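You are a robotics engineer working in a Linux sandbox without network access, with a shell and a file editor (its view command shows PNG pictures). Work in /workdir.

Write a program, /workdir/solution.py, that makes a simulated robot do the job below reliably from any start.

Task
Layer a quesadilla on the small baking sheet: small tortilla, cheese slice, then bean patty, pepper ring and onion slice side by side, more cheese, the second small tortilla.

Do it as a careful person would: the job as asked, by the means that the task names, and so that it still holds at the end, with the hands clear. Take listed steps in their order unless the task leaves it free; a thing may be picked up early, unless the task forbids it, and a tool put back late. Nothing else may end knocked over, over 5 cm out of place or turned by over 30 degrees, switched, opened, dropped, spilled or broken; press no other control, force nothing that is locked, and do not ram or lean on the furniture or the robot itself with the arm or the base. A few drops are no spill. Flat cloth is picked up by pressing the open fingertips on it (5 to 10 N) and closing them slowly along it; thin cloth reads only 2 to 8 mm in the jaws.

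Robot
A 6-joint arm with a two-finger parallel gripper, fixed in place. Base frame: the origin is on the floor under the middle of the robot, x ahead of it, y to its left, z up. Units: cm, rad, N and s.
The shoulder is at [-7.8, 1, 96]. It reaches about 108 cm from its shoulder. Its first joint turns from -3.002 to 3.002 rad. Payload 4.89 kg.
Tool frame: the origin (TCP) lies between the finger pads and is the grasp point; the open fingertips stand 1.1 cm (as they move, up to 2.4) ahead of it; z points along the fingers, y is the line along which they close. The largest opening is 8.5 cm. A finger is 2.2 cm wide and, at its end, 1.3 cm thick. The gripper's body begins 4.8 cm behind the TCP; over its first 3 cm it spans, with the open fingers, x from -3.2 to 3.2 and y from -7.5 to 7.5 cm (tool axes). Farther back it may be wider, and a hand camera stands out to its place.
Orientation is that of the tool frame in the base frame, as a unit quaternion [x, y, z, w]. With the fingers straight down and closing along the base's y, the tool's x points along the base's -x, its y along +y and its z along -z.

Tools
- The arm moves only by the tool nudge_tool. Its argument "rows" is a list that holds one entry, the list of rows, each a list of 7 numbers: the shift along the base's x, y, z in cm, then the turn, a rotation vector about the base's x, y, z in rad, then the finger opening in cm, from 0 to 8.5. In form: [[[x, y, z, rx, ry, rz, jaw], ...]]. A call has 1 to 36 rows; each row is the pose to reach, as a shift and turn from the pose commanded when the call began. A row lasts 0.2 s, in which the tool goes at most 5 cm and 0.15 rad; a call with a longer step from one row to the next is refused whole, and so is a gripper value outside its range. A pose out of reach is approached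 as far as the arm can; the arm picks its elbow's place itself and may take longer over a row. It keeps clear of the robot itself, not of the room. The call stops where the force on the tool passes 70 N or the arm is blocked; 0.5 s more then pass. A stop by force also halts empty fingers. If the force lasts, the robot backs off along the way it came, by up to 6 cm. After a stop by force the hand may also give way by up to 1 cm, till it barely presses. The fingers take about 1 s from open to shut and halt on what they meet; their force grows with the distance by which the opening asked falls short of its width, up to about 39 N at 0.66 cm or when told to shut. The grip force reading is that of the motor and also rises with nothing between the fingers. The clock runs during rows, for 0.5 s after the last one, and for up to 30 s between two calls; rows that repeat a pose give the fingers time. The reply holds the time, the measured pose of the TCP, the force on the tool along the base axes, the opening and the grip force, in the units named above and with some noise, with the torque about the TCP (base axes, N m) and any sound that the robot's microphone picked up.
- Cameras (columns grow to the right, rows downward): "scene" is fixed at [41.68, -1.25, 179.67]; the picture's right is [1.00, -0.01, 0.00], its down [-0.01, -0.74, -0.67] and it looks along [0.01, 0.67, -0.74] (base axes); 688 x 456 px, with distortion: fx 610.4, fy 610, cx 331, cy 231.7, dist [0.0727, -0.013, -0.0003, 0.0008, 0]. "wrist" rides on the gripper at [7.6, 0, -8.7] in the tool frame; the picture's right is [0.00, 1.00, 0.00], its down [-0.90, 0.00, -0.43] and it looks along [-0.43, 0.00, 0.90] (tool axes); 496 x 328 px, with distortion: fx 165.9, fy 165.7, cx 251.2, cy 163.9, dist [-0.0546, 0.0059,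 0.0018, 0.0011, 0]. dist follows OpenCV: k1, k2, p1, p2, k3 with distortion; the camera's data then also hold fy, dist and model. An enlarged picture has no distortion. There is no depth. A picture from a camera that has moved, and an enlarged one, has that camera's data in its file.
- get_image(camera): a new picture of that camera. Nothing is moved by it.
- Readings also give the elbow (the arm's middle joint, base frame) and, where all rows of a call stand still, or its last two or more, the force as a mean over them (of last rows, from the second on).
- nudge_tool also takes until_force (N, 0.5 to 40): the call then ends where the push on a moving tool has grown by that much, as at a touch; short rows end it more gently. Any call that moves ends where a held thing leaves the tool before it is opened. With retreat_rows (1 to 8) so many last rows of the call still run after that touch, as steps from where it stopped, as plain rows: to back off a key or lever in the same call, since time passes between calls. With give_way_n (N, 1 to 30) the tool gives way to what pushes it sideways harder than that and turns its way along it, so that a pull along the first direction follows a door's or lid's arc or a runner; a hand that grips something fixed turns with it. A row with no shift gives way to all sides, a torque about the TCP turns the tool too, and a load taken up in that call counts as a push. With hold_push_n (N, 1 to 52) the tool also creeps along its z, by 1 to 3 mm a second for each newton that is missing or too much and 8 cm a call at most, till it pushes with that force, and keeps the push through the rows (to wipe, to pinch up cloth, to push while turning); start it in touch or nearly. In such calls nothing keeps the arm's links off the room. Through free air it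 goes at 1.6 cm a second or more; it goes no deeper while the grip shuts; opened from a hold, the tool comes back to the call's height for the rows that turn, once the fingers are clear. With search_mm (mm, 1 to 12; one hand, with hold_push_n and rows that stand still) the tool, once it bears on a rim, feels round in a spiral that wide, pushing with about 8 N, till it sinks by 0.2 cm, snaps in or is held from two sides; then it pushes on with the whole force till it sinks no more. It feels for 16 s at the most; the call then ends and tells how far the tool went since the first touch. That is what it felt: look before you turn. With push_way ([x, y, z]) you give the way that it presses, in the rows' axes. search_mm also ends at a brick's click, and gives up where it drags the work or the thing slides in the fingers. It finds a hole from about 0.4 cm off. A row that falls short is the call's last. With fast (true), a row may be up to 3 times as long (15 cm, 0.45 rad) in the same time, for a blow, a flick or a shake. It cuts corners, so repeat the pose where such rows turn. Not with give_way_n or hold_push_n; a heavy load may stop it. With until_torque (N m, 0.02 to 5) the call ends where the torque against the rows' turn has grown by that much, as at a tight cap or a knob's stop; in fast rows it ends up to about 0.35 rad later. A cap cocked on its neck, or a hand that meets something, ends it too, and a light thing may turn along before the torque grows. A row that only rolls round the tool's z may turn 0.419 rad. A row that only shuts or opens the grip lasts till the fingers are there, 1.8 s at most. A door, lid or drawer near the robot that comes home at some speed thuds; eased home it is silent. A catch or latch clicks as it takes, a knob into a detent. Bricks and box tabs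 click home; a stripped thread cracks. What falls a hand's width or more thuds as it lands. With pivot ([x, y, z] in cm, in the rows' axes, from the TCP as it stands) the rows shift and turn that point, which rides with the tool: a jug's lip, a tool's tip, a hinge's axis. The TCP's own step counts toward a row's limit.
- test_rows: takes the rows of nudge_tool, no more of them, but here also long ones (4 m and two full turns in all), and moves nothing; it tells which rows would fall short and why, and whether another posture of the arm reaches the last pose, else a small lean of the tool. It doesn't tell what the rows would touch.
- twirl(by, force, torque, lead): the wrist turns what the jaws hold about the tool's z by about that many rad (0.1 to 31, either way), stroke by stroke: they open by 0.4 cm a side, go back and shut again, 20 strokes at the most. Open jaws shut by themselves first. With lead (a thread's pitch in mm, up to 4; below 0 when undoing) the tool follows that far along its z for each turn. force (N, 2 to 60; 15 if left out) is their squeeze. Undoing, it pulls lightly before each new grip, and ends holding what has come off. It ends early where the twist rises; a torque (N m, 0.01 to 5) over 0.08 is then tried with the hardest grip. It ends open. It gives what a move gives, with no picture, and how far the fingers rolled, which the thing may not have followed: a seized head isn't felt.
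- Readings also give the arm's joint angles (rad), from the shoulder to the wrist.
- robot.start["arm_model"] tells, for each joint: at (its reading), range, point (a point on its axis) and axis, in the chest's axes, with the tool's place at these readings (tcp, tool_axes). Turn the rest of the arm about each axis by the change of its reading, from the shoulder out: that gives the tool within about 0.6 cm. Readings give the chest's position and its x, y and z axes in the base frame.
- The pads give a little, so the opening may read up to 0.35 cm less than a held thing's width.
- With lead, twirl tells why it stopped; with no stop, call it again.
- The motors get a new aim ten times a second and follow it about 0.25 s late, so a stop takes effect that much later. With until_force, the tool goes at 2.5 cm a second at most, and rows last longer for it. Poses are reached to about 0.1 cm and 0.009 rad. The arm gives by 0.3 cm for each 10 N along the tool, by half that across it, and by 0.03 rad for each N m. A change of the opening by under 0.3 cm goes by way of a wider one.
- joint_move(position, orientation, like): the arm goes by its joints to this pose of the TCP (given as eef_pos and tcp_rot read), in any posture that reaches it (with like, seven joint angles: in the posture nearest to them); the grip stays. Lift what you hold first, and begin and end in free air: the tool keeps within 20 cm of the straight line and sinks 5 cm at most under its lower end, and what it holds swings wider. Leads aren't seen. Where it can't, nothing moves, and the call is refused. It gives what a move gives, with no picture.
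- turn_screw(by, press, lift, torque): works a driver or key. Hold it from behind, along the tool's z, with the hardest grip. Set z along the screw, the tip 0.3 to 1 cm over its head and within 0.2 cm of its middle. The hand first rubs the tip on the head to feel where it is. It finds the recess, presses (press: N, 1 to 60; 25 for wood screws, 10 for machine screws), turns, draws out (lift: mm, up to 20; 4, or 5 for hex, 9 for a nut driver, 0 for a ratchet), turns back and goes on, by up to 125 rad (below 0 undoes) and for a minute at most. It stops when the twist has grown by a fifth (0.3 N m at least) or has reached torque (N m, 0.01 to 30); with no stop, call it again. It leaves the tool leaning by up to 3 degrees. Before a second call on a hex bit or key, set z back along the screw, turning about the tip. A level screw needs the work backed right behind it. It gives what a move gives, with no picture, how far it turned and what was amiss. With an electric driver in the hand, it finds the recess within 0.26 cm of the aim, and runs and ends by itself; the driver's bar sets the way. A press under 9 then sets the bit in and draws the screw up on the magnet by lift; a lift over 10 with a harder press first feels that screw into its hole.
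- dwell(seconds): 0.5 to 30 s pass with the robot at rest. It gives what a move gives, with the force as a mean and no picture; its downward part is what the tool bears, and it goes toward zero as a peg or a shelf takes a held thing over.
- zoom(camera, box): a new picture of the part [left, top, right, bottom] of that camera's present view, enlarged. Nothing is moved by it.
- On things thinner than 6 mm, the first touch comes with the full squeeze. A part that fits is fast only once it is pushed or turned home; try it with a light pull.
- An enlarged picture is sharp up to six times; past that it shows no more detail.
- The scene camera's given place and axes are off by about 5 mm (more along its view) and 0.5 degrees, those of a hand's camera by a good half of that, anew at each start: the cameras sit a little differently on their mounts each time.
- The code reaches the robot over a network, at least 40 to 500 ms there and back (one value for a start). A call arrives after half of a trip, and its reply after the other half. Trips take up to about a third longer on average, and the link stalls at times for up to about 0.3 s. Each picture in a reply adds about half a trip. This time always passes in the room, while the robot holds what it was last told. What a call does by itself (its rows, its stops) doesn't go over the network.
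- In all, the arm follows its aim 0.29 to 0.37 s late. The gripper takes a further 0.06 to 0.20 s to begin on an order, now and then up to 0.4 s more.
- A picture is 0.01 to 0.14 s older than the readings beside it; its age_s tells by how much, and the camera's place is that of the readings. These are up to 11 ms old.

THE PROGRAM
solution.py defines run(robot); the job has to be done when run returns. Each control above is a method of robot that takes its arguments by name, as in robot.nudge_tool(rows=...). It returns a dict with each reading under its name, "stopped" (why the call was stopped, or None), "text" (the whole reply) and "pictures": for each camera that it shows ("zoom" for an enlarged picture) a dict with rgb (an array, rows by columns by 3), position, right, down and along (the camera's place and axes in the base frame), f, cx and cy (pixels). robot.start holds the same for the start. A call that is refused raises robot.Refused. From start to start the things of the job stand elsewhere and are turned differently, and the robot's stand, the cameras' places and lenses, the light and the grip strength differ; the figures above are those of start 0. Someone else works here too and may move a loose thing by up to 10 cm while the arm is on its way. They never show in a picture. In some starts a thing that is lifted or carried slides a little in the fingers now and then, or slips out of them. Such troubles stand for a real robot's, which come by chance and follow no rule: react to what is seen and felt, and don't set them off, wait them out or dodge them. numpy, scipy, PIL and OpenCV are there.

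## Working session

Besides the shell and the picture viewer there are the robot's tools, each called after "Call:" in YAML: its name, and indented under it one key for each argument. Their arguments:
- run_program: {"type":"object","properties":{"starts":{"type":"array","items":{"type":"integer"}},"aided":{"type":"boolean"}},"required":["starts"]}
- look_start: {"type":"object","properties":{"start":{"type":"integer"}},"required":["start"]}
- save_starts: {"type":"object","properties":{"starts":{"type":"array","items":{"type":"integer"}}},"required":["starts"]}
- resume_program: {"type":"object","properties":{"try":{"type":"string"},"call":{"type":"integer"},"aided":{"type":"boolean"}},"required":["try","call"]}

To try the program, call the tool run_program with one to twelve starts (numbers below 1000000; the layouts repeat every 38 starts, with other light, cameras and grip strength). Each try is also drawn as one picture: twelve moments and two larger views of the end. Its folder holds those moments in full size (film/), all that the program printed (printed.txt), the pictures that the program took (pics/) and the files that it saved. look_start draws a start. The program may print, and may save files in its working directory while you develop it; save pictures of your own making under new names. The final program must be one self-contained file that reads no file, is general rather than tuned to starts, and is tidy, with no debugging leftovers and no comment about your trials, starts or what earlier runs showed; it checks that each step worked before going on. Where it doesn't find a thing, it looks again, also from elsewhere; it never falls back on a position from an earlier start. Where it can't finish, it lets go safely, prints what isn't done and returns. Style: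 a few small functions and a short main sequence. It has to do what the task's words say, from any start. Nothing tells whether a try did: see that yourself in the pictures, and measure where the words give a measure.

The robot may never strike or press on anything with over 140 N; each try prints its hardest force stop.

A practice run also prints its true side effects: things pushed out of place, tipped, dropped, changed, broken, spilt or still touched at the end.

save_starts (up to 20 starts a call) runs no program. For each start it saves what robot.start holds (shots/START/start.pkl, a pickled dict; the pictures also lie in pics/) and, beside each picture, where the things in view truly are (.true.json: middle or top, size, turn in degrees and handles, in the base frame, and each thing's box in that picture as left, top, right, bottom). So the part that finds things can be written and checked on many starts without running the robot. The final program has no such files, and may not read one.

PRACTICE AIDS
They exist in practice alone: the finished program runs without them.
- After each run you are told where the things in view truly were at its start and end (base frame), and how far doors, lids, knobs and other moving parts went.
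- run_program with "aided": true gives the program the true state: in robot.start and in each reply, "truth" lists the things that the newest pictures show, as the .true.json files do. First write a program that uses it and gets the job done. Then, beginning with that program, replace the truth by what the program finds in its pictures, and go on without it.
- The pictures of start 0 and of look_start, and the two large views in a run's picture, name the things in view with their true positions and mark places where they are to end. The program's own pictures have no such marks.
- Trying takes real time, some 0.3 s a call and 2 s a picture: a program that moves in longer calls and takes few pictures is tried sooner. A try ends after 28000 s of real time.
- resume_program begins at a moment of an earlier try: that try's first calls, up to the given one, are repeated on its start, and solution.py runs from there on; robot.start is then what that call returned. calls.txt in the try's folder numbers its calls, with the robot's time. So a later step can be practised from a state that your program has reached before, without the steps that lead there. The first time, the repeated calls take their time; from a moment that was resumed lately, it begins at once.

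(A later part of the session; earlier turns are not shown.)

Call:
run_program:
  starts: [47,52]

```text
start 47: the program ran to its end; ended at 173 s after 100 calls; force stops 0; side effects: none; picture: runs/028_start47/film.png
truly, at the start (base frame, cm): small tortilla middle [20.3, 70.3, 93.3]; small tortilla middle [20.9, 70.4, 93.5]; cheese slice middle [51.8, 35.4, 93.0]; cheese slice middle [57.8, 27.9, 93.0]; red pepper ring middle [61.7, 45.2, 93.5], turned -32.0 degrees; onion slice middle [61.2, 36.7, 93.5], turned -52.0 degrees; black bean patty middle [69.5, 35.3, 93.5], turned -52.0 degrees; small baking sheet middle [40.7, 51.8, 92.3], turned -47.0 degrees; chopping board middle [60.3, 36.0, 92.2], turned -52.0 degrees
truly, at the end (base frame, cm): small tortilla middle [20.3, 70.2, 93.3]; small tortilla middle [19.9, 69.3, 93.5]; cheese slice middle [51.8, 35.4, 93.0]; cheese slice middle [57.8, 27.9, 93.0]; red pepper ring middle [61.7, 45.2, 93.5], turned -32.0 degrees; onion slice middle [61.2, 36.7, 93.5], turned -52.0 degrees; black bean patty middle [69.5, 35.3, 93.5], turned -52.0 degrees; small baking sheet middle [40.7, 51.8, 92.3], turned -47.0 degrees; chopping board middle [60.3, 36.0, 92.2], turned -52.0 degrees
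truly, parts that move: narrow cupboard drawer slides from 0 (shut) to 475 (open) mm: 0 at the start, 0 to 0 on the way, 0 at the end
Trouble: both tortillas came up
Trouble: both tortillas came up
Trouble: the fingers missed the edge
Trouble: the upper tortilla has not slid as it should
Not done: bottom tortilla, first cheese slice, bean patty, pepper ring, onion slice, second cheese slice, top tortilla

start 52: the program ran to its end; ended at 347 s after 178 calls; force stops 0; side effects: none; picture: runs/028_start52/film.png
truly, at the start (base frame, cm): small tortilla middle [16.2, 75.6, 93.3]; small tortilla middle [16.6, 76.1, 93.5]; cheese slice middle [45.1, 43.2, 93.0]; cheese slice middle [51.4, 36.0, 93.0]; red pepper ring middle [54.5, 53.5, 93.5], turned -29.0 degrees; onion slice middle [54.4, 45.0, 93.5], turned -49.0 degrees; black bean patty middle [62.8, 44.0, 93.5], turned -49.0 degrees; small baking sheet middle [36.3, 65.1, 92.3], turned -35.0 degrees; chopping board middle [53.5, 44.2, 92.2], turned -49.0 degrees
truly, at the end (base frame, cm): small tortilla middle [36.4, 64.6, 93.3]; small tortilla middle [36.4, 64.7, 92.0]; small baking sheet middle [36.3, 65.1, 92.3], turned -35.0 degrees; chopping board middle [53.5, 44.3, 92.2], turned -49.0 degrees
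truly, parts that move: narrow cupboard drawer slides from 0 (shut) to 475 (open) mm: 0 at the start, 0 to 0 on the way, 0 at the end; right wide cupboard door turns from 0 (shut) to 108 (open) degrees: 0 at the start, 0 to 0 on the way, 0 at the end
The quesadilla is layered.
```

```bash
cd /workdir; ls runs | tail -8; cat dev/src/1_head.py dev/src/2_vision.py
```

```text
025_start52
025_start54
025_start55
025_start57
025_start58
025_start59
028_start47
028_start52
"""Layers a quesadilla on the small baking sheet. Lengths are in cm, angles in rad."""
from collections import namedtuple

import cv2
import numpy as np
from scipy.spatial.transform import Rotation

UP = np.array([0.0, 0.0, 1.0])
COUNTER = 91.5                      # height of the worktop
SHEET_FLOOR = COUNTER + 0.4
TORTILLA_RADIUS = 8.2
CHEESE_HALF = 4.0
TOPPING_HEIGHT = 1.2


class Trouble(Exception):
    """A step did not work; it may be tried again."""


def unit(angle):
    return np.array([np.cos(angle), np.sin(angle), 0.0])


def at(place, z):
    return np.array([place[0], place[1], z], float)


def apart(a, b):
    return float(np.hypot(a[0] - b[0], a[1] - b[1]))


def bearing(place):
    return float(np.arctan2(place[1], place[0]))


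def nearest_side(angle, to):
    """The quarter turn of angle that is nearest to another angle."""
    return to + (angle - to + np.pi / 4) % (np.pi / 2) - np.pi / 4


# ---------------------------------------------------------------- seeing

PX = 8                              # pixels per cm in a top view
Found = namedtuple("Found", "place angle quality view")
Kind = namedtuple("Kind", "evidence outline depth band angles top least")


def project(picture, points):
    """Columns and rows at which points show in a picture."""
    ray = points - np.asarray(picture["position"])
    depth = np.maximum(ray @ picture["along"], 1e-3)
    x, y = ray @ picture["right"] / depth, ray @ picture["down"] / depth
    k1, k2, p1, p2, k3 = picture.get("dist", [0] * 5)
    r = np.minimum(x * x + y * y, 4)
    scale = 1 + r * (k1 + r * (k2 + r * k3))
    x, y = (x * scale + 2 * p1 * x * y + p2 * (r + 2 * x * x),
            y * scale + 2 * p2 * x * y + p1 * (r + 2 * y * y))
    return picture["cx"] + picture["f"] * x, picture["cy"] + picture.get("fy", picture["f"]) * y


def worktop_colour(picture):
    """The median of the brighter pale pixels of a wide view."""
    rgb = picture["rgb"][::3, ::3].reshape(-1, 3) + 4.0
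    pale = rgb[(rgb[:, 2] > 0.55 * rgb[:, 0]) & (rgb[:, 2] < 1.2 * rgb[:, 0])]
    return np.median(pale[pale[:, 1] >= np.percentile(pale[:, 1], 55)], axis=0)


def grid(half):
    steps = np.arange(-int(half * PX), int(half * PX) + 1) / PX
    return np.meshgrid(steps, steps)


class View:
    """A picture laid on the level plane through centre, its colours relative to the worktop's."""

    def __init__(self, picture, white, centre, half):
        x, y = grid(half)
        self.points = np.dstack([x, y, 0 * x]) + centre
        column, row = (a.astype(np.float32) for a in project(picture, self.points))
        rows, columns = picture["rgb"].shape[:2]
        self.seen = (column > 0) & (column < columns - 1) & (row > 0) & (row < rows - 1)
        rgb = cv2.remap(picture["rgb"], column, row, cv2.INTER_LINEAR, None, cv2.BORDER_REPLICATE)
        red, green, blue = cv2.split(np.log((rgb + 4.0) / white).astype(np.float32))
        self.light, self.red, self.yellow = green, red - green, green - blue

    def distance(self, place):
        return np.hypot(self.points[..., 0] - place[0], self.points[..., 1] - place[1])

    def share(self, evidence, place, radius):
        """How much of a round patch shows that evidence."""
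        return float(((evidence(self) > 0) & self.seen)[self.distance(place) < radius].mean())

    def sample(self, image, points):
        column, row = ((points[..., i] - self.points[0, 0, i]) * PX for i in (0, 1))
        return cv2.remap(image.astype(np.float32), column.astype(np.float32), row.astype(np.float32),
                         cv2.INTER_LINEAR, None, cv2.BORDER_REPLICATE)


def above(image, level, width):
    """From -1 well below a level to 1 well above it."""
    return np.clip((image - level) / width, -1, 1)


def every(*maps):
    return np.minimum.reduce(maps)


def blur(image, size):
    return cv2.GaussianBlur(image, (0, 0), size * PX)


def morph(image, operation, size):
    side = int(size * PX) | 1
    return cv2.morphologyEx(image, operation, cv2.getStructuringElement(cv2.MORPH_ELLIPSE, (side, side)))


def is_dark(view):
    return every(above(-view.light, 0.6, 0.15), above(-view.red, -0.3, 0.1))


def is_cheese(view):
    return every(above(view.yellow, 0.36, 0.12), above(view.red, 0.05, 0.06),
                 above(0.7 * view.yellow - view.red, 0, 0.05))


def is_tortilla(view):
    """Pale, speckled, and more yellow than the pale things round it or their shadows."""
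    yellow = blur(view.yellow, 0.2)
    pale = every(above(-np.abs(yellow - 0.1), -0.26, 0.06), above(view.light, -0.7, 0.15),
                 above(-view.red, -0.22, 0.06))
    weight = ((pale > 0) & view.seen).astype(np.float32)
    yellow -= np.clip(blur(view.light, 4) - view.light, 0, 0.3) / 4
    yellower = above(yellow - blur(yellow * weight, 10) / (blur(weight, 10) + 1e-3), 0.012, 0.02)
    specks = above(morph(blur(view.yellow, 0.08), cv2.MORPH_TOPHAT, 1), 0.035, 0.015)
    return every(pale, 0.6 * yellower + 0.4 * morph(specks, cv2.MORPH_CLOSE, 3))


def is_wood(view):
    return every(above(view.red, 0.2, 0.06), above(-view.light, 0.5, 0.15))


def is_pepper(view):
    return above(view.red - 0.3 * view.yellow, 0.58, 0.15)


def is_patty(view):
    """Very dark, with yellow corn in it."""
    corn = every(above(morph(view.yellow, cv2.MORPH_TOPHAT, 1.2), 0.3, 0.1),
                 above(morph(view.light, cv2.MORPH_TOPHAT, 1.2), 0.3, 0.1))
    dotted = morph(morph(corn, cv2.MORPH_CLOSE, 2.5), cv2.MORPH_DILATE, 0.9)
    dark = np.maximum(above(-view.light, 1.05, 0.25), corn)
    return every(0.65 * dark + 0.35 * dotted, -is_pepper(view))


def is_onion(view):
    """Pale and not yellow, with thin dark lines all over."""
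    lines = above(morph(view.light, cv2.MORPH_BLACKHAT, 0.4), 0.09, 0.04)
    return every(morph(lines, cv2.MORPH_CLOSE, 0.8), above(-blur(view.yellow, 0.15), -0.07, 0.04),
                 above(blur(view.light, 0.15), -0.95, 0.15), above(-blur(view.red, 0.15), -0.3, 0.1))


def rounded(half_x, half_y, corner):
    """Signed distance to a rectangle with round corners."""
    def distance(x, y):
        x, y = np.abs(x) - half_x + corner, np.abs(y) - half_y + corner
        return np.hypot(np.maximum(x, 0), np.maximum(y, 0)) + np.minimum(np.maximum(x, y), 0) - corner
    return distance


def disc(radius):
    return rounded(radius, radius, radius)


def turns(span, step):
    return np.radians(np.arange(0, span, step))


KINDS = {
    "sheet": Kind(is_dark, rounded(11.5, 10.5, 1.5), 1.2, 1.2, turns(180, 4), COUNTER + 1.5, 0.42),
    "tortilla": Kind(is_tortilla, disc(TORTILLA_RADIUS), 4, 1.5, [0], COUNTER + 1.8, 0.27),
    "cheese": Kind(is_cheese, rounded(CHEESE_HALF, CHEESE_HALF, 0), 2, 0.6, turns(90, 3), COUNTER + 1.5, 0.4),
    "patty": Kind(is_patty, disc(2.7), 2.7, 0.7, [0], COUNTER + 2.4, 0.42),
    "pepper": Kind(is_pepper, rounded(2.5, 2.5, 1.6), 0.5, 0.6, turns(90, 6), COUNTER + 2.3, 0.35),
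    "onion": Kind(is_onion, disc(2.55), 2.55, 0.7, [0], COUNTER + 2.6, 0.3),
}


def fit(view, name, allowed=True):
    """The pose at which a kind's outline has its evidence inside and none just outside."""
    kind = KINDS[name]
    evidence = (kind.evidence(view) * view.seen).astype(np.float32)
    x, y = grid(17 if name == "sheet" else 10)
    best = Found(None, 0.0, -1.0, view)
    for angle in kind.angles:
        cos, sin = np.cos(angle), np.sin(angle)
        distance = kind.outline(cos * x + sin * y, cos * y - sin * x)
        inside = (distance <= 0) & (distance > -kind.depth)
        outside = (distance > 0) & (distance < kind.band)
        kernel = (inside / inside.sum() - outside / outside.sum()) / 2
        score = cv2.filter2D(evidence, -1, kernel.astype(np.float32), borderType=cv2.BORDER_CONSTANT) * allowed
        peak = np.unravel_index(score.argmax(), score.shape)
        if score[peak] > best.quality:
            best = Found(view.points[peak], float(angle), float(score[peak]), view)
    return best


def tortilla_rim(view, centre):
    """Points round a tortilla, where its brightness and yellowness first fall off sharply."""
    angles, radii = turns(360, 3), np.arange(5, 11, 0.05)
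    rays = np.array([unit(angle) for angle in angles])
    polar = view.sample(view.light + view.yellow, centre + rays[:, None] * radii[:, None])
    polar = cv2.GaussianBlur(polar, (0, 0), 1)
    polar = np.clip(polar - np.median(polar[:, radii < 7.2], axis=1, keepdims=True), -0.25, 0.03)
    fall = -np.gradient(cv2.GaussianBlur(polar, (0, 0), 2, sigmaY=1), axis=1)
    reach = radii[(fall * np.exp(-((radii - TORTILLA_RADIUS) / 1.5) ** 2)).argmax(axis=1)]
    reach = np.median([np.roll(reach, k) for k in range(-3, 4)], axis=0)
    return centre + rays * reach[:, None]
```

```bash
cd /workdir; cat dev/src/3_arm.py
```

```text
# ---------------------------------------------------------------- moving

OPEN = 8.5
CLEAR = COUNTER + 12                # the TCP travels at this height or higher
Pose = namedtuple("Pose", "position rotation jaw", defaults=(None, None, None))


def hand(yaw, lean=0.0, towards=0.0):
    """Fingers down and closing across yaw, their tips leant towards a bearing."""
    return (Rotation.from_rotvec(-lean * unit(towards + np.pi / 2))
            * Rotation.from_rotvec(yaw * UP) * Rotation.from_quat([0, 1, 0, 0]))


def slanted(heading, lean):
    """Fingers leant along a heading, one above the other."""
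    return hand(heading - np.pi / 2, lean, heading)


def tips_at(point, rotation, jaw=None):
    """The pose that puts the middle of the fingertips at a point."""
    ahead = np.interp(jaw or 0, [2, 5.4, 7.2, OPEN], [2.4, 2.03, 1.55, 1.1])
    return Pose(point - rotation.apply([0, 0, ahead]), rotation, jaw)


class Arm:
    def __init__(self, robot):
        self.robot = robot
        self.read(robot.start)
        self.aim = self.home = Pose(self.position, self.rotation, OPEN)
        self.carrying = False

    def read(self, reply):
        self.position = np.array(reply["eef_pos"], float)
        self.rotation = Rotation.from_quat(reply["tcp_rot"])
        self.gap = reply["finger_gap"]

    def rows(self, poses):
        return [[[*(pose.position - self.aim.position).tolist(),
                  *(pose.rotation * self.aim.rotation.inv()).as_rotvec().tolist(),
                  float(np.clip(pose.jaw, 0, OPEN))] for pose in poses]]

    def steps(self, poses, step):
        last = self.aim
        for pose in poses:
            pose = Pose(*(old if new is None else new for old, new in zip(last, pose)))
            shift, turn = pose.position - last.position, (pose.rotation * last.rotation.inv()).as_rotvec()
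            count = 1 + int(max(np.linalg.norm(shift) / step, np.linalg.norm(turn) / 0.12))
            for part in np.arange(1, count + 1) / count:
                yield Pose(last.position + part * shift, Rotation.from_rotvec(part * turn) * last.rotation,
                           last.jaw + part * (pose.jaw - last.jaw))
            last = pose

    def follow(self, *poses, step=4.0, **options):
        """Goes straight from pose to pose. Returns why it stopped short, if it did."""
        steps = list(self.steps(poses, step))
        for first in range(0, len(steps), 36):
            part = steps[first:first + 36]
            reply = self.robot.nudge_tool(rows=self.rows(part), **options)
            self.read(reply)
            self.aim = part[-1]
            if reply["stopped"] or "hold_push_n" in options:
                self.aim = Pose(self.position, self.rotation, self.aim.jaw)
            if reply["stopped"]:
                return reply["stopped"]
        return None

    def move(self, *poses, **options):
        stopped = self.follow(*poses, **options)
        if stopped:
            raise Trouble(stopped)

    def shift(self, by, jaw=None, **options):
        self.move(Pose(self.aim.position + by, jaw=jaw), **options)

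    def touch_down(self, depth, force, step=0.2):
        if not self.follow(Pose(self.aim.position - depth * UP), step=step, until_force=force):
            raise Trouble("the fingertips touched nothing")

    def least_lean(self, pose_at):
        """The most upright of a family of poses that is within reach with room to spare."""
        for lean in np.arange(0, 0.7, 0.06):
            pose = pose_at(lean)
            beyond = pose._replace(position=pose.position + 1.5 * unit(bearing(pose.position)))
            if not self.robot.test_rows(rows=self.rows([beyond])).get("would fall short"):
                return pose
        raise Trouble("it is out of reach")

    def holds(self):
        """Whether something keeps the fingers apart."""
        return self.gap > (self.aim.jaw + 0.22 if self.aim.jaw else 0.05)

    def let_go(self):
        """Sets down what is carried, opens and rises."""
        if self.carrying and self.holds():
            self.follow(Pose(at(self.position, COUNTER)), step=0.4, until_force=2)
        self.carrying = False
        self.follow(Pose(self.position + 0.5 * UP, jaw=max(self.aim.jaw, min(self.gap + 1.5, OPEN))), step=0.2)
        self.follow(Pose(self.position - self.rotation.apply([0, 0, 3])), step=1)
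        self.follow(Pose(at(self.position, max(self.position[2], CLEAR))))


# ---------------------------------------------------------------- finding

GAZE = np.array([-0.12, 0, 0.993])  # in tool axes: a line of sight that passes clear of the fingers


class Eyes:
    def __init__(self, arm):
        self.arm = arm
        lens, back = arm.robot.start["pictures"]["wrist"], arm.rotation.inv()
        self.lens = dict(lens, position=back.apply(lens["position"] - arm.position),
                         **{axis: back.apply(lens[axis]) for axis in ("right", "down", "along")})
        self.offset = np.zeros(3)
        self.white = None
        self.heading = np.pi / 2
        self.places = {}

    def view(self, centre, half):
        """What the hand's camera sees round a point from where it is."""
        robot, rotation = self.arm.robot, self.arm.rotation
        if self.white is None:
            self.white = worktop_colour(robot.get_image(camera="wrist")["pictures"]["wrist"])
        ring = centre + half * np.array([unit(angle) for angle in turns(360, 15)])
        column, row = project(self.lens, rotation.inv().apply(ring - self.arm.position))
        rows, columns = self.lens["rgb"].shape[:2]
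        box = np.clip([column.min(), row.min(), column.max(), row.max()], 0, [columns, rows] * 2)
        picture = robot.zoom(camera="wrist", box=[int(side) for side in box])["pictures"]["zoom"]
        picture = dict(picture, position=picture["position"] + rotation.apply(self.offset))
        return View(picture, self.white, centre, half + 2)

    def hover(self, centre, distance, turn=0.0):
        """Brings the hand's camera over a point."""
        def pose_at(lean):
            rotation = hand(self.heading - np.pi / 2 + turn, lean, bearing(centre))
            return Pose(centre - rotation.apply(distance * GAZE + self.lens["position"]), rotation, OPEN)
        self.arm.move(self.arm.least_lean(pose_at))

    def look(self, centre, half=12, turn=0.0):
        self.hover(centre, max(2 * half, 22), turn)
        return self.view(centre, half)

    def overview(self, picture, name, allowed):
        """Where the room's camera shows a kind of thing."""
        position, along, top = np.asarray(picture["position"]), np.asarray(picture["along"]), KINDS[name].top
        centre = self.places.get("sheet", position + along * (top - position[2]) / along[2])
        view = View(picture, worktop_colour(picture), at(centre, top), 50)
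        found = fit(view, name, allowed(view) & (view.distance(centre) < 45) & (view.distance((0, 0)) < 102))
        return [found.place] if found.quality > 0.7 * KINDS[name].least else []

    def guesses(self, name, allowed):
        """Places to look: where it last was, where other things were, anew from the room's camera, all along."""
        robot = self.arm.robot
        if name in self.places:
            yield self.places[name]
        else:
            yield from self.overview(robot.start["pictures"]["scene"], name, allowed)
        yield from [place for other, place in reversed(self.places.items()) if other != name]
        self.arm.move(self.arm.home)
        yield from self.overview(robot.get_image(camera="scene")["pictures"]["scene"], name, allowed)
        if "sheet" in self.places:
            for left in 13 * np.array([-1, -2, -3, 0, 1, 2, 3]):
                for ahead in (-7, 7):
                    yield self.places["sheet"] + ahead * unit(self.heading) + left * unit(self.heading + np.pi / 2)

    def find(self, name, allowed=lambda view: True):
        """Locates a thing with the hand's camera right above it."""
        kind = KINDS[name]
        for guess in self.guesses(name, allowed):
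            for _ in range(3):
                view = self.look(at(guess, kind.top), 18 if name == "sheet" else 12)
                found = fit(view, name, allowed(view))
                if found.quality > kind.least and apart(found.place, guess) < 2.5:
                    self.places[name] = found.place
                    return found
                if found.quality < 0.6 * kind.least or apart(found.place, guess) < 1:
                    break
                guess = found.place
        raise Trouble(f"the {name} is nowhere to be seen")

    def calibrate(self):
        """Finds how far the hand's camera sits off its given place, from two turned views of a cheese slice."""
        for _ in range(3):
            first, before = self.find("cheese").place, self.arm.rotation
            view = self.look(first, turn=np.pi / 2)
            second = fit(view, "cheese", view.distance(first) < 2.5)
            change = (before.as_matrix() - self.arm.rotation.as_matrix())[:2, :2]
            if second.quality > KINDS["cheese"].least and apart(second.place, first) < 1.5:
                self.offset[:2] = np.linalg.solve(change, (second.place - first)[:2])
                return
        raise Trouble("two views of the cheese disagree")
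```

```bash
cd /workdir; cat dev/src/4_job.py; cat dev/debug.py; cat dev/mk.sh
```

```text
# ---------------------------------------------------------------- handling flat things

SLANT = np.radians(45)
Flat = namedtuple("Flat", "scoop lift drape")
# scoop: the lower fingertip's depth under the edge, its height over the worktop, and the opening.
# lift: steps ahead and up. drape: the fingertips ahead of the target's middle and over the sheet's floor.
TORTILLA = Flat(scoop=[(0.2, 0.1, 2), (0.5, 0.9, 2), (0.7, 1.7, 2), (1.6, 2.1, 2), (1.6, 2.1, 0.5)],
                lift=[(1, 4), (5, 18)],
                drape=[(14.7, 17.5), (14.2, 15.5), (10.2, 14.7), (6.2, 13.6), (2.2, 11.6), (-1.3, 7.8), (-6.1, 2.6)])
CHEESE = Flat(scoop=[(0.9, 0.1, 2.2), (0.9, 0.8, 0.6)],
              lift=[(0.5, 3), (2, 10)],
              drape=[(2.8, 10.0), (2.8, 7.7), (2.1, 6.0), (-2.7, 1.6)])


def drag(arm, place, heading, distance):
    """Draws the top layer of a stack towards the robot with a light fingertip."""
    rotation = slanted(heading, np.radians(20))
    arm.move(tips_at(at(place, COUNTER + 6), rotation, 0.4), tips_at(at(place, COUNTER + 3.1), rotation))
    arm.touch_down(2.5, 1.5, step=0.1)
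    arm.shift(-distance * unit(heading), step=0.2, hold_push_n=2, push_way=[0, 0, -1])
    arm.shift(5 * UP)


def scoop(arm, flat, edge, heading):
    """Slips one finger under an overhanging edge, shuts the other on it and lifts. Tells whether it holds."""
    ahead, rotation, gap = unit(heading), slanted(heading, SLANT), flat.scoop[0][2]

    def lower_tip(depth, z, jaw=gap):
        return tips_at(at(edge + depth * ahead, z) + rotation.apply([0, jaw / 2, 0]), rotation, jaw)

    arm.move(lower_tip(-1.5, COUNTER + 7.5))
    arm.move(lower_tip(-1.5, COUNTER + 3.5), step=2)
    arm.follow(lower_tip(-1.5, COUNTER + 0.45), step=0.2, until_force=2.5)
    floor = max(arm.position[2] - lower_tip(0, 0).position[2], COUNTER + 0.65)
    if floor > COUNTER + 1.1:
        raise Trouble("something lies in front of the edge")
    path = [lower_tip(depth, floor + height, jaw) for depth, height, jaw in flat.scoop]
    arm.follow(lower_tip(-1.3, floor + 0.1), path[0], step=0.2, until_force=4)
    arm.move(*path[1:], step=0.2)
    arm.move(Pose(jaw=0))
    held, arm.carrying = arm.holds(), True
    arm.move(*[Pose(arm.position + forward * ahead + up * UP) for forward, up in flat.lift], step=1.5)
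    return held or arm.holds()


def drape_path(flat, centre, heading, raised):
    return [tips_at(at(centre + forward * unit(heading), SHEET_FLOOR + raised + up), slanted(heading, SLANT))
            for forward, up in flat.drape]


def drape(arm, flat, centre, heading, raised):
    """Lets a hanging thing down far edge first, drawing it flat towards the robot."""
    arm.move(*drape_path(flat, centre, heading, raised), step=0.8)
    arm.carrying = False
    arm.shift(0.45 * (unit(heading) + UP), jaw=1.5, step=0.2)
    arm.shift(0.8 * UP - 2.2 * unit(heading), step=0.5)
    arm.shift(8 * UP)


# ---------------------------------------------------------------- handling toppings

Topping = namedtuple("Topping", "width ahead left turn")
TOPPINGS = {"patty": Topping(5.4, 2.35, 3.0, 0),
            "pepper": Topping(5.0, 2.35, -3.0, -np.pi / 2),
            "onion": Topping(5.2, -2.9, 0, 0)}
STRADDLE = 7.2


def free_yaw(name, found):
    """A turn of the hand that keeps both fingers off the other toppings, and takes the ring by its flats."""
    others = {other: fit(found.view, other) for other in TOPPINGS if other != name}
    others = [seen.place for other, seen in others.items() if seen.quality > KINDS[other].least]

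    def room(yaw):
        fingers = [found.place + side * unit(yaw + np.pi / 2) for side in (-4.2, 4.2)]
        return min([4.1] + [apart(finger, other) for finger in fingers for other in others])

    facing = bearing(found.place)
    if name == "pepper":
        return max(nearest_side(found.angle, facing) - np.radians([0, 90]), key=room)
    return max(facing - np.radians([0, 20, -20, 40, -40, 60, -60, 80]), key=room)


def grip_topping(arm, eyes, name, place, yaw):
    """Feels for the surface astride a topping and grips just over it. Returns the middle of its underside."""
    arm.move(arm.least_lean(lambda lean: tips_at(place + 3 * UP, hand(yaw, lean, yaw), STRADDLE)))
    arm.touch_down(7, 2.5)
    foot = at(place, arm.position[2] + arm.rotation.apply([[-1.1, 0, 1.55], [1.1, 0, 1.55]])[:, 2].min())
    arm.shift(0.7 * UP, step=0.4)
    view = eyes.view(foot + TOPPING_HEIGHT * UP, 7)
    if fit(view, name, view.distance(place) < 0.8).quality < KINDS[name].least:
        raise Trouble(f"the {name} is not between the fingers")
    arm.move(Pose(jaw=TOPPINGS[name].width - 0.55))
    if not arm.holds():
        raise Trouble(f"the fingers missed the {name}")
    arm.carrying = True
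    return foot


# ---------------------------------------------------------------- the layers

class Cook:
    def __init__(self, robot):
        self.arm = Arm(robot)
        self.eyes = Eyes(self.arm)
        self.heading = None         # along the sheet, away from the robot
        self.sheet = None
        self.middle = None          # of the layers
        self.lower_edge = None      # of the two stacked tortillas
        self.deeper = 0.0           # correction to the scoop after a miss

    def prepare(self):
        sheet = self.eyes.find("sheet")
        self.heading = self.eyes.heading = nearest_side(sheet.angle, bearing(sheet.place))
        self.eyes.calibrate()
        self.middle = self.sheet = self.eyes.find("sheet").place

    def spare(self, name):
        """Finds a piece that is not part of the layers yet."""
        return self.eyes.find(name, lambda view: view.distance(self.middle) > 7)

    def follow_sheet(self):
        """Glances past the fingers at the sheet, and shifts the aim if it has been moved."""
        view = self.eyes.view(self.sheet, 24)
        there, anywhere = (fit(view, "sheet", view.distance(self.sheet) < radius) for radius in (1.5, 11))
        if anywhere.quality > there.quality + 0.12:
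            self.middle, self.sheet = self.middle + anywhere.place - self.sheet, anywhere.place

    def inspect(self, name, height, target, half):
        """Checks that a layer lies where it should."""
        view = self.eyes.look(at(self.middle, SHEET_FLOOR + height), half)
        found = fit(view, name, view.distance(target) < half / 5)
        if found.quality < KINDS[name].least:
            raise Trouble(f"the {name} does not lie in its place")
        return found

    def take(self, flat, edge, heading):
        if not scoop(self.arm, flat, edge + self.deeper * unit(heading), heading):
            self.deeper += 0.3
            raise Trouble("the fingers missed the edge")

    def lay(self, flat, raised):
        self.deeper = 0.0
        self.arm.move(drape_path(flat, self.middle, self.heading, raised)[0], step=2)
        self.follow_sheet()
        drape(self.arm, flat, self.middle, self.heading, raised)

    def tortilla_edge(self):
        """The point of the spare tortillas nearest to the robot, measured from right above it."""
        ahead, place = unit(self.heading), self.spare("tortilla").place
        self.eyes.hover(place - 6 * ahead, 24)
        rim = tortilla_rim(self.eyes.view(place, 12), place)
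        centre = rim.mean(axis=0)
        return centre + ahead * np.sort((rim - centre) @ ahead)[:7].mean()

    def part_tortillas(self):
        """Slides the upper tortilla till its edge stands out over the lower one's, and returns that edge."""
        ahead, edge = unit(self.heading), self.tortilla_edge()
        if self.lower_edge is None or apart(edge, self.lower_edge) > 3.5:
            self.lower_edge = edge
            drag(self.arm, edge + 5.5 * ahead, self.heading, 1.6)
            edge = self.tortilla_edge()
        stands_out = (self.lower_edge - edge) @ ahead
        if not 0.4 < stands_out < 3.5:
            drag(self.arm, edge + 5.5 * ahead, self.heading, np.clip(0.8 - stands_out, 0, 0.8))
            raise Trouble("the upper tortilla has not slid as it should")
        return edge

    def bottom_tortilla(self):
        edge = self.part_tortillas()
        self.take(TORTILLA, edge, self.heading)
        board = edge + (TORTILLA_RADIUS + 1) * unit(self.heading)
        if self.eyes.view(board, 9).share(is_wood, board, 6) > 0.3:
            drape(self.arm, TORTILLA, board - unit(self.heading), self.heading, 1.3)
            self.deeper -= 0.3
            raise Trouble("both tortillas came up")
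        self.lay(TORTILLA, 0)
        found = self.inspect("tortilla", 0.2, self.middle, 13)
        self.middle = tortilla_rim(found.view, found.place).mean(axis=0)

    def cheese(self, raised):
        found = self.spare("cheese")
        heading = nearest_side(found.angle, self.heading)
        self.take(CHEESE, found.place - CHEESE_HALF * unit(heading), heading)
        self.lay(CHEESE, raised)
        found = self.inspect("cheese", 0.4 + raised, self.middle, 10)
        if found.view.share(is_cheese, self.middle, 2.5) < 0.85:
            raise Trouble("the cheese does not cover the middle")
        self.middle = found.place

    def topping(self, name):
        arm, topping = self.arm, TOPPINGS[name]
        found = self.eyes.find(name)
        yaw = free_yaw(name, found)
        foot = grip_topping(arm, self.eyes, name, found.place, yaw)
        turn = Rotation.from_rotvec((self.heading + topping.turn - yaw) * UP)
        grip, rotation = turn.apply(arm.position - foot), turn * arm.rotation
        aside = topping.ahead * unit(self.heading) + topping.left * unit(self.heading + np.pi / 2)
        arm.shift((SHEET_FLOOR + 4.5 - foot[2]) * UP, step=1.5)
        arm.move(Pose(at(self.middle + aside, SHEET_FLOOR + 4.5) + grip, rotation), step=3)
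        self.follow_sheet()
        if not arm.holds():
            raise Trouble(f"the {name} slipped out")
        arm.move(*[Pose(at(self.middle + aside, SHEET_FLOOR + height) + grip) for height in (4.5, 1.1)], step=1)
        arm.carrying = False
        arm.move(Pose(jaw=topping.width + 0.9))
        arm.shift(5 * UP, step=1.5)
        self.eyes.places[name] = self.middle + aside
        self.inspect(name, 0.4 + TOPPING_HEIGHT, self.middle + aside, 8)

    def top_tortilla(self):
        self.take(TORTILLA, self.tortilla_edge() + 0.3 * unit(self.heading), self.heading)
        self.lay(TORTILLA, 0.2)
        if self.inspect("tortilla", 1, self.middle, 13).view.share(is_cheese, self.middle, 4) > 0.2:
            raise Trouble("the cheese still shows")


def persist(arm, step):
    """Tries a step till it has worked, a few times at most."""
    for _ in range(4):
        try:
            step()
            return True
        except (Trouble, arm.robot.Refused) as trouble:
            print("Trouble:", trouble)
            arm.let_go()
    return False


def run(robot):
    cook = Cook(robot)
    steps = [("finding the baking sheet", cook.prepare),
             ("bottom tortilla", cook.bottom_tortilla),
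             ("first cheese slice", lambda: cook.cheese(0)),
             ("bean patty", lambda: cook.topping("patty")),
             ("pepper ring", lambda: cook.topping("pepper")),
             ("onion slice", lambda: cook.topping("onion")),
             ("second cheese slice", lambda: cook.cheese(TOPPING_HEIGHT + 0.2)),
             ("top tortilla", cook.top_tortilla)]
    while steps and persist(cook.arm, steps[0][1]):
        steps.pop(0)
    cook.arm.follow(cook.arm.home)
    print("Not done: " + ", ".join(name for name, _ in steps) if steps else "The quesadilla is layered.")


# ---- development logging
import pickle as _pk, sys as _sys, builtins as _b, traceback as _tb
_n = [0]; _truth = [None]; _calls = [0]
def _log(*x):
    with open('log.txt', 'a') as f: _b.print(*x, file=f)
def print(*x):
    _log('PRINT', *x); _b.print(*[str(y)[:150] for y in x])
def _who():
    return '<'.join(f.name for f in reversed(_tb.extract_stack()[:-2]) if f.name not in ('run', '_run', '<lambda>', 'persist', '<module>', 'move', 'follow', 'shift'))[:60]
class _Robot:
    def __init__(s, r): s._r = r; s.start = r.start; s.Refused = r.Refused
    def __getattr__(s, k):
        f = getattr(s._r, k)
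        def g(**kw):
            rep = f(**kw); _calls[0] += 1
            if rep.get('truth'): _truth[0] = rep['truth']
            if 'eef_pos' in rep:
                _log(f'#{_calls[0]}', _who()[:34], 't', rep['time'], rep['eef_pos'], 'F', rep['contact_force'], 'gap', rep['finger_gap'], rep['finger_force'], (rep['stopped'] or '')[:160], rep.get('sound', '') or '')
            return rep
        return g
_View = View.__init__
def _vinit(s, picture, white, centre, half):
    _View(s, picture, white, centre, half); _n[0] += 1; s.n = _n[0]
    if half < 40: _pk.dump(dict(tag=_who(), pic=picture, white=white, centre=centre, half=half, truth=_truth[0], call=_calls[0]), open(f'v{s.n:03d}.pkl', 'wb'))
View.__init__ = _vinit
_fit = fit
def fit(view, name, *a, **k):
    f = _fit(view, name, *a, **k); e = ''
    T = [t for t in (_truth[0] or []) if name in t['name']]
    if T and f.place is not None:
        t = min(T, key=lambda t: apart(t['centre'], f.place)); e = f"err {np.round(f.place - t['centre'], 2)}"
    _log(f'  FIT v{view.n}', _who()[:34], name, np.round(f.place, 2), round(np.degrees(f.angle)), 'q', round(f.quality, 2), e)
    return f
_follow = Arm.follow
def follow(s, *p, **k):
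    r = _follow(s, *p, **k)
    if not r: _log('    AIM', _who()[:20], *np.round(s.position - s.aim.position, 2), round((s.rotation * s.aim.rotation.inv()).magnitude(), 3))
    return r
Arm.follow = follow
_take = scoop
def scoop(arm, flat, edge, heading, *a, **k):
    _log('  EDGE', np.round(edge, 2), round(np.degrees(heading), 1), [(t['name'][:9], t['centre']) for t in (_truth[0] or []) if apart(t['centre'], edge) < 10 and ('tort' in t['name'] or 'chees' in t['name'])])
    return _take(arm, flat, edge, heading, *a, **k)
_drape = drape
def drape(arm, flat, centre, heading, *a, **k):
    _log('  DRAPE', *np.round(centre, 2), round(heading, 3))
    return _drape(arm, flat, centre, heading, *a, **k)
_share = View.share
def share(s, ev, *a):
    r = _share(s, ev, *a); _log('  SHARE', _who().split('<')[0], ev.__name__, round(r, 2)); return r
View.share = share
_te = Cook.tortilla_edge
def te(s):
    e = _te(s)
    if s.lower_edge is not None: _log('  OUT', round((s.lower_edge - e) @ unit(s.heading), 2))
    return e
Cook.tortilla_edge = te
_run = run
def run(robot):
    _run(_Robot(robot))
#!/bin/bash
cd /workdir/dev
if [ "$1" = final ]; then cat src/*.py > /workdir/solution.py; else cat src/*.py debug.py "$@" > /workdir/solution.py; fi
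python -c "import ast;ast.parse(open('/workdir/solution.py').read())"; wc -l /workdir/solution.py
```

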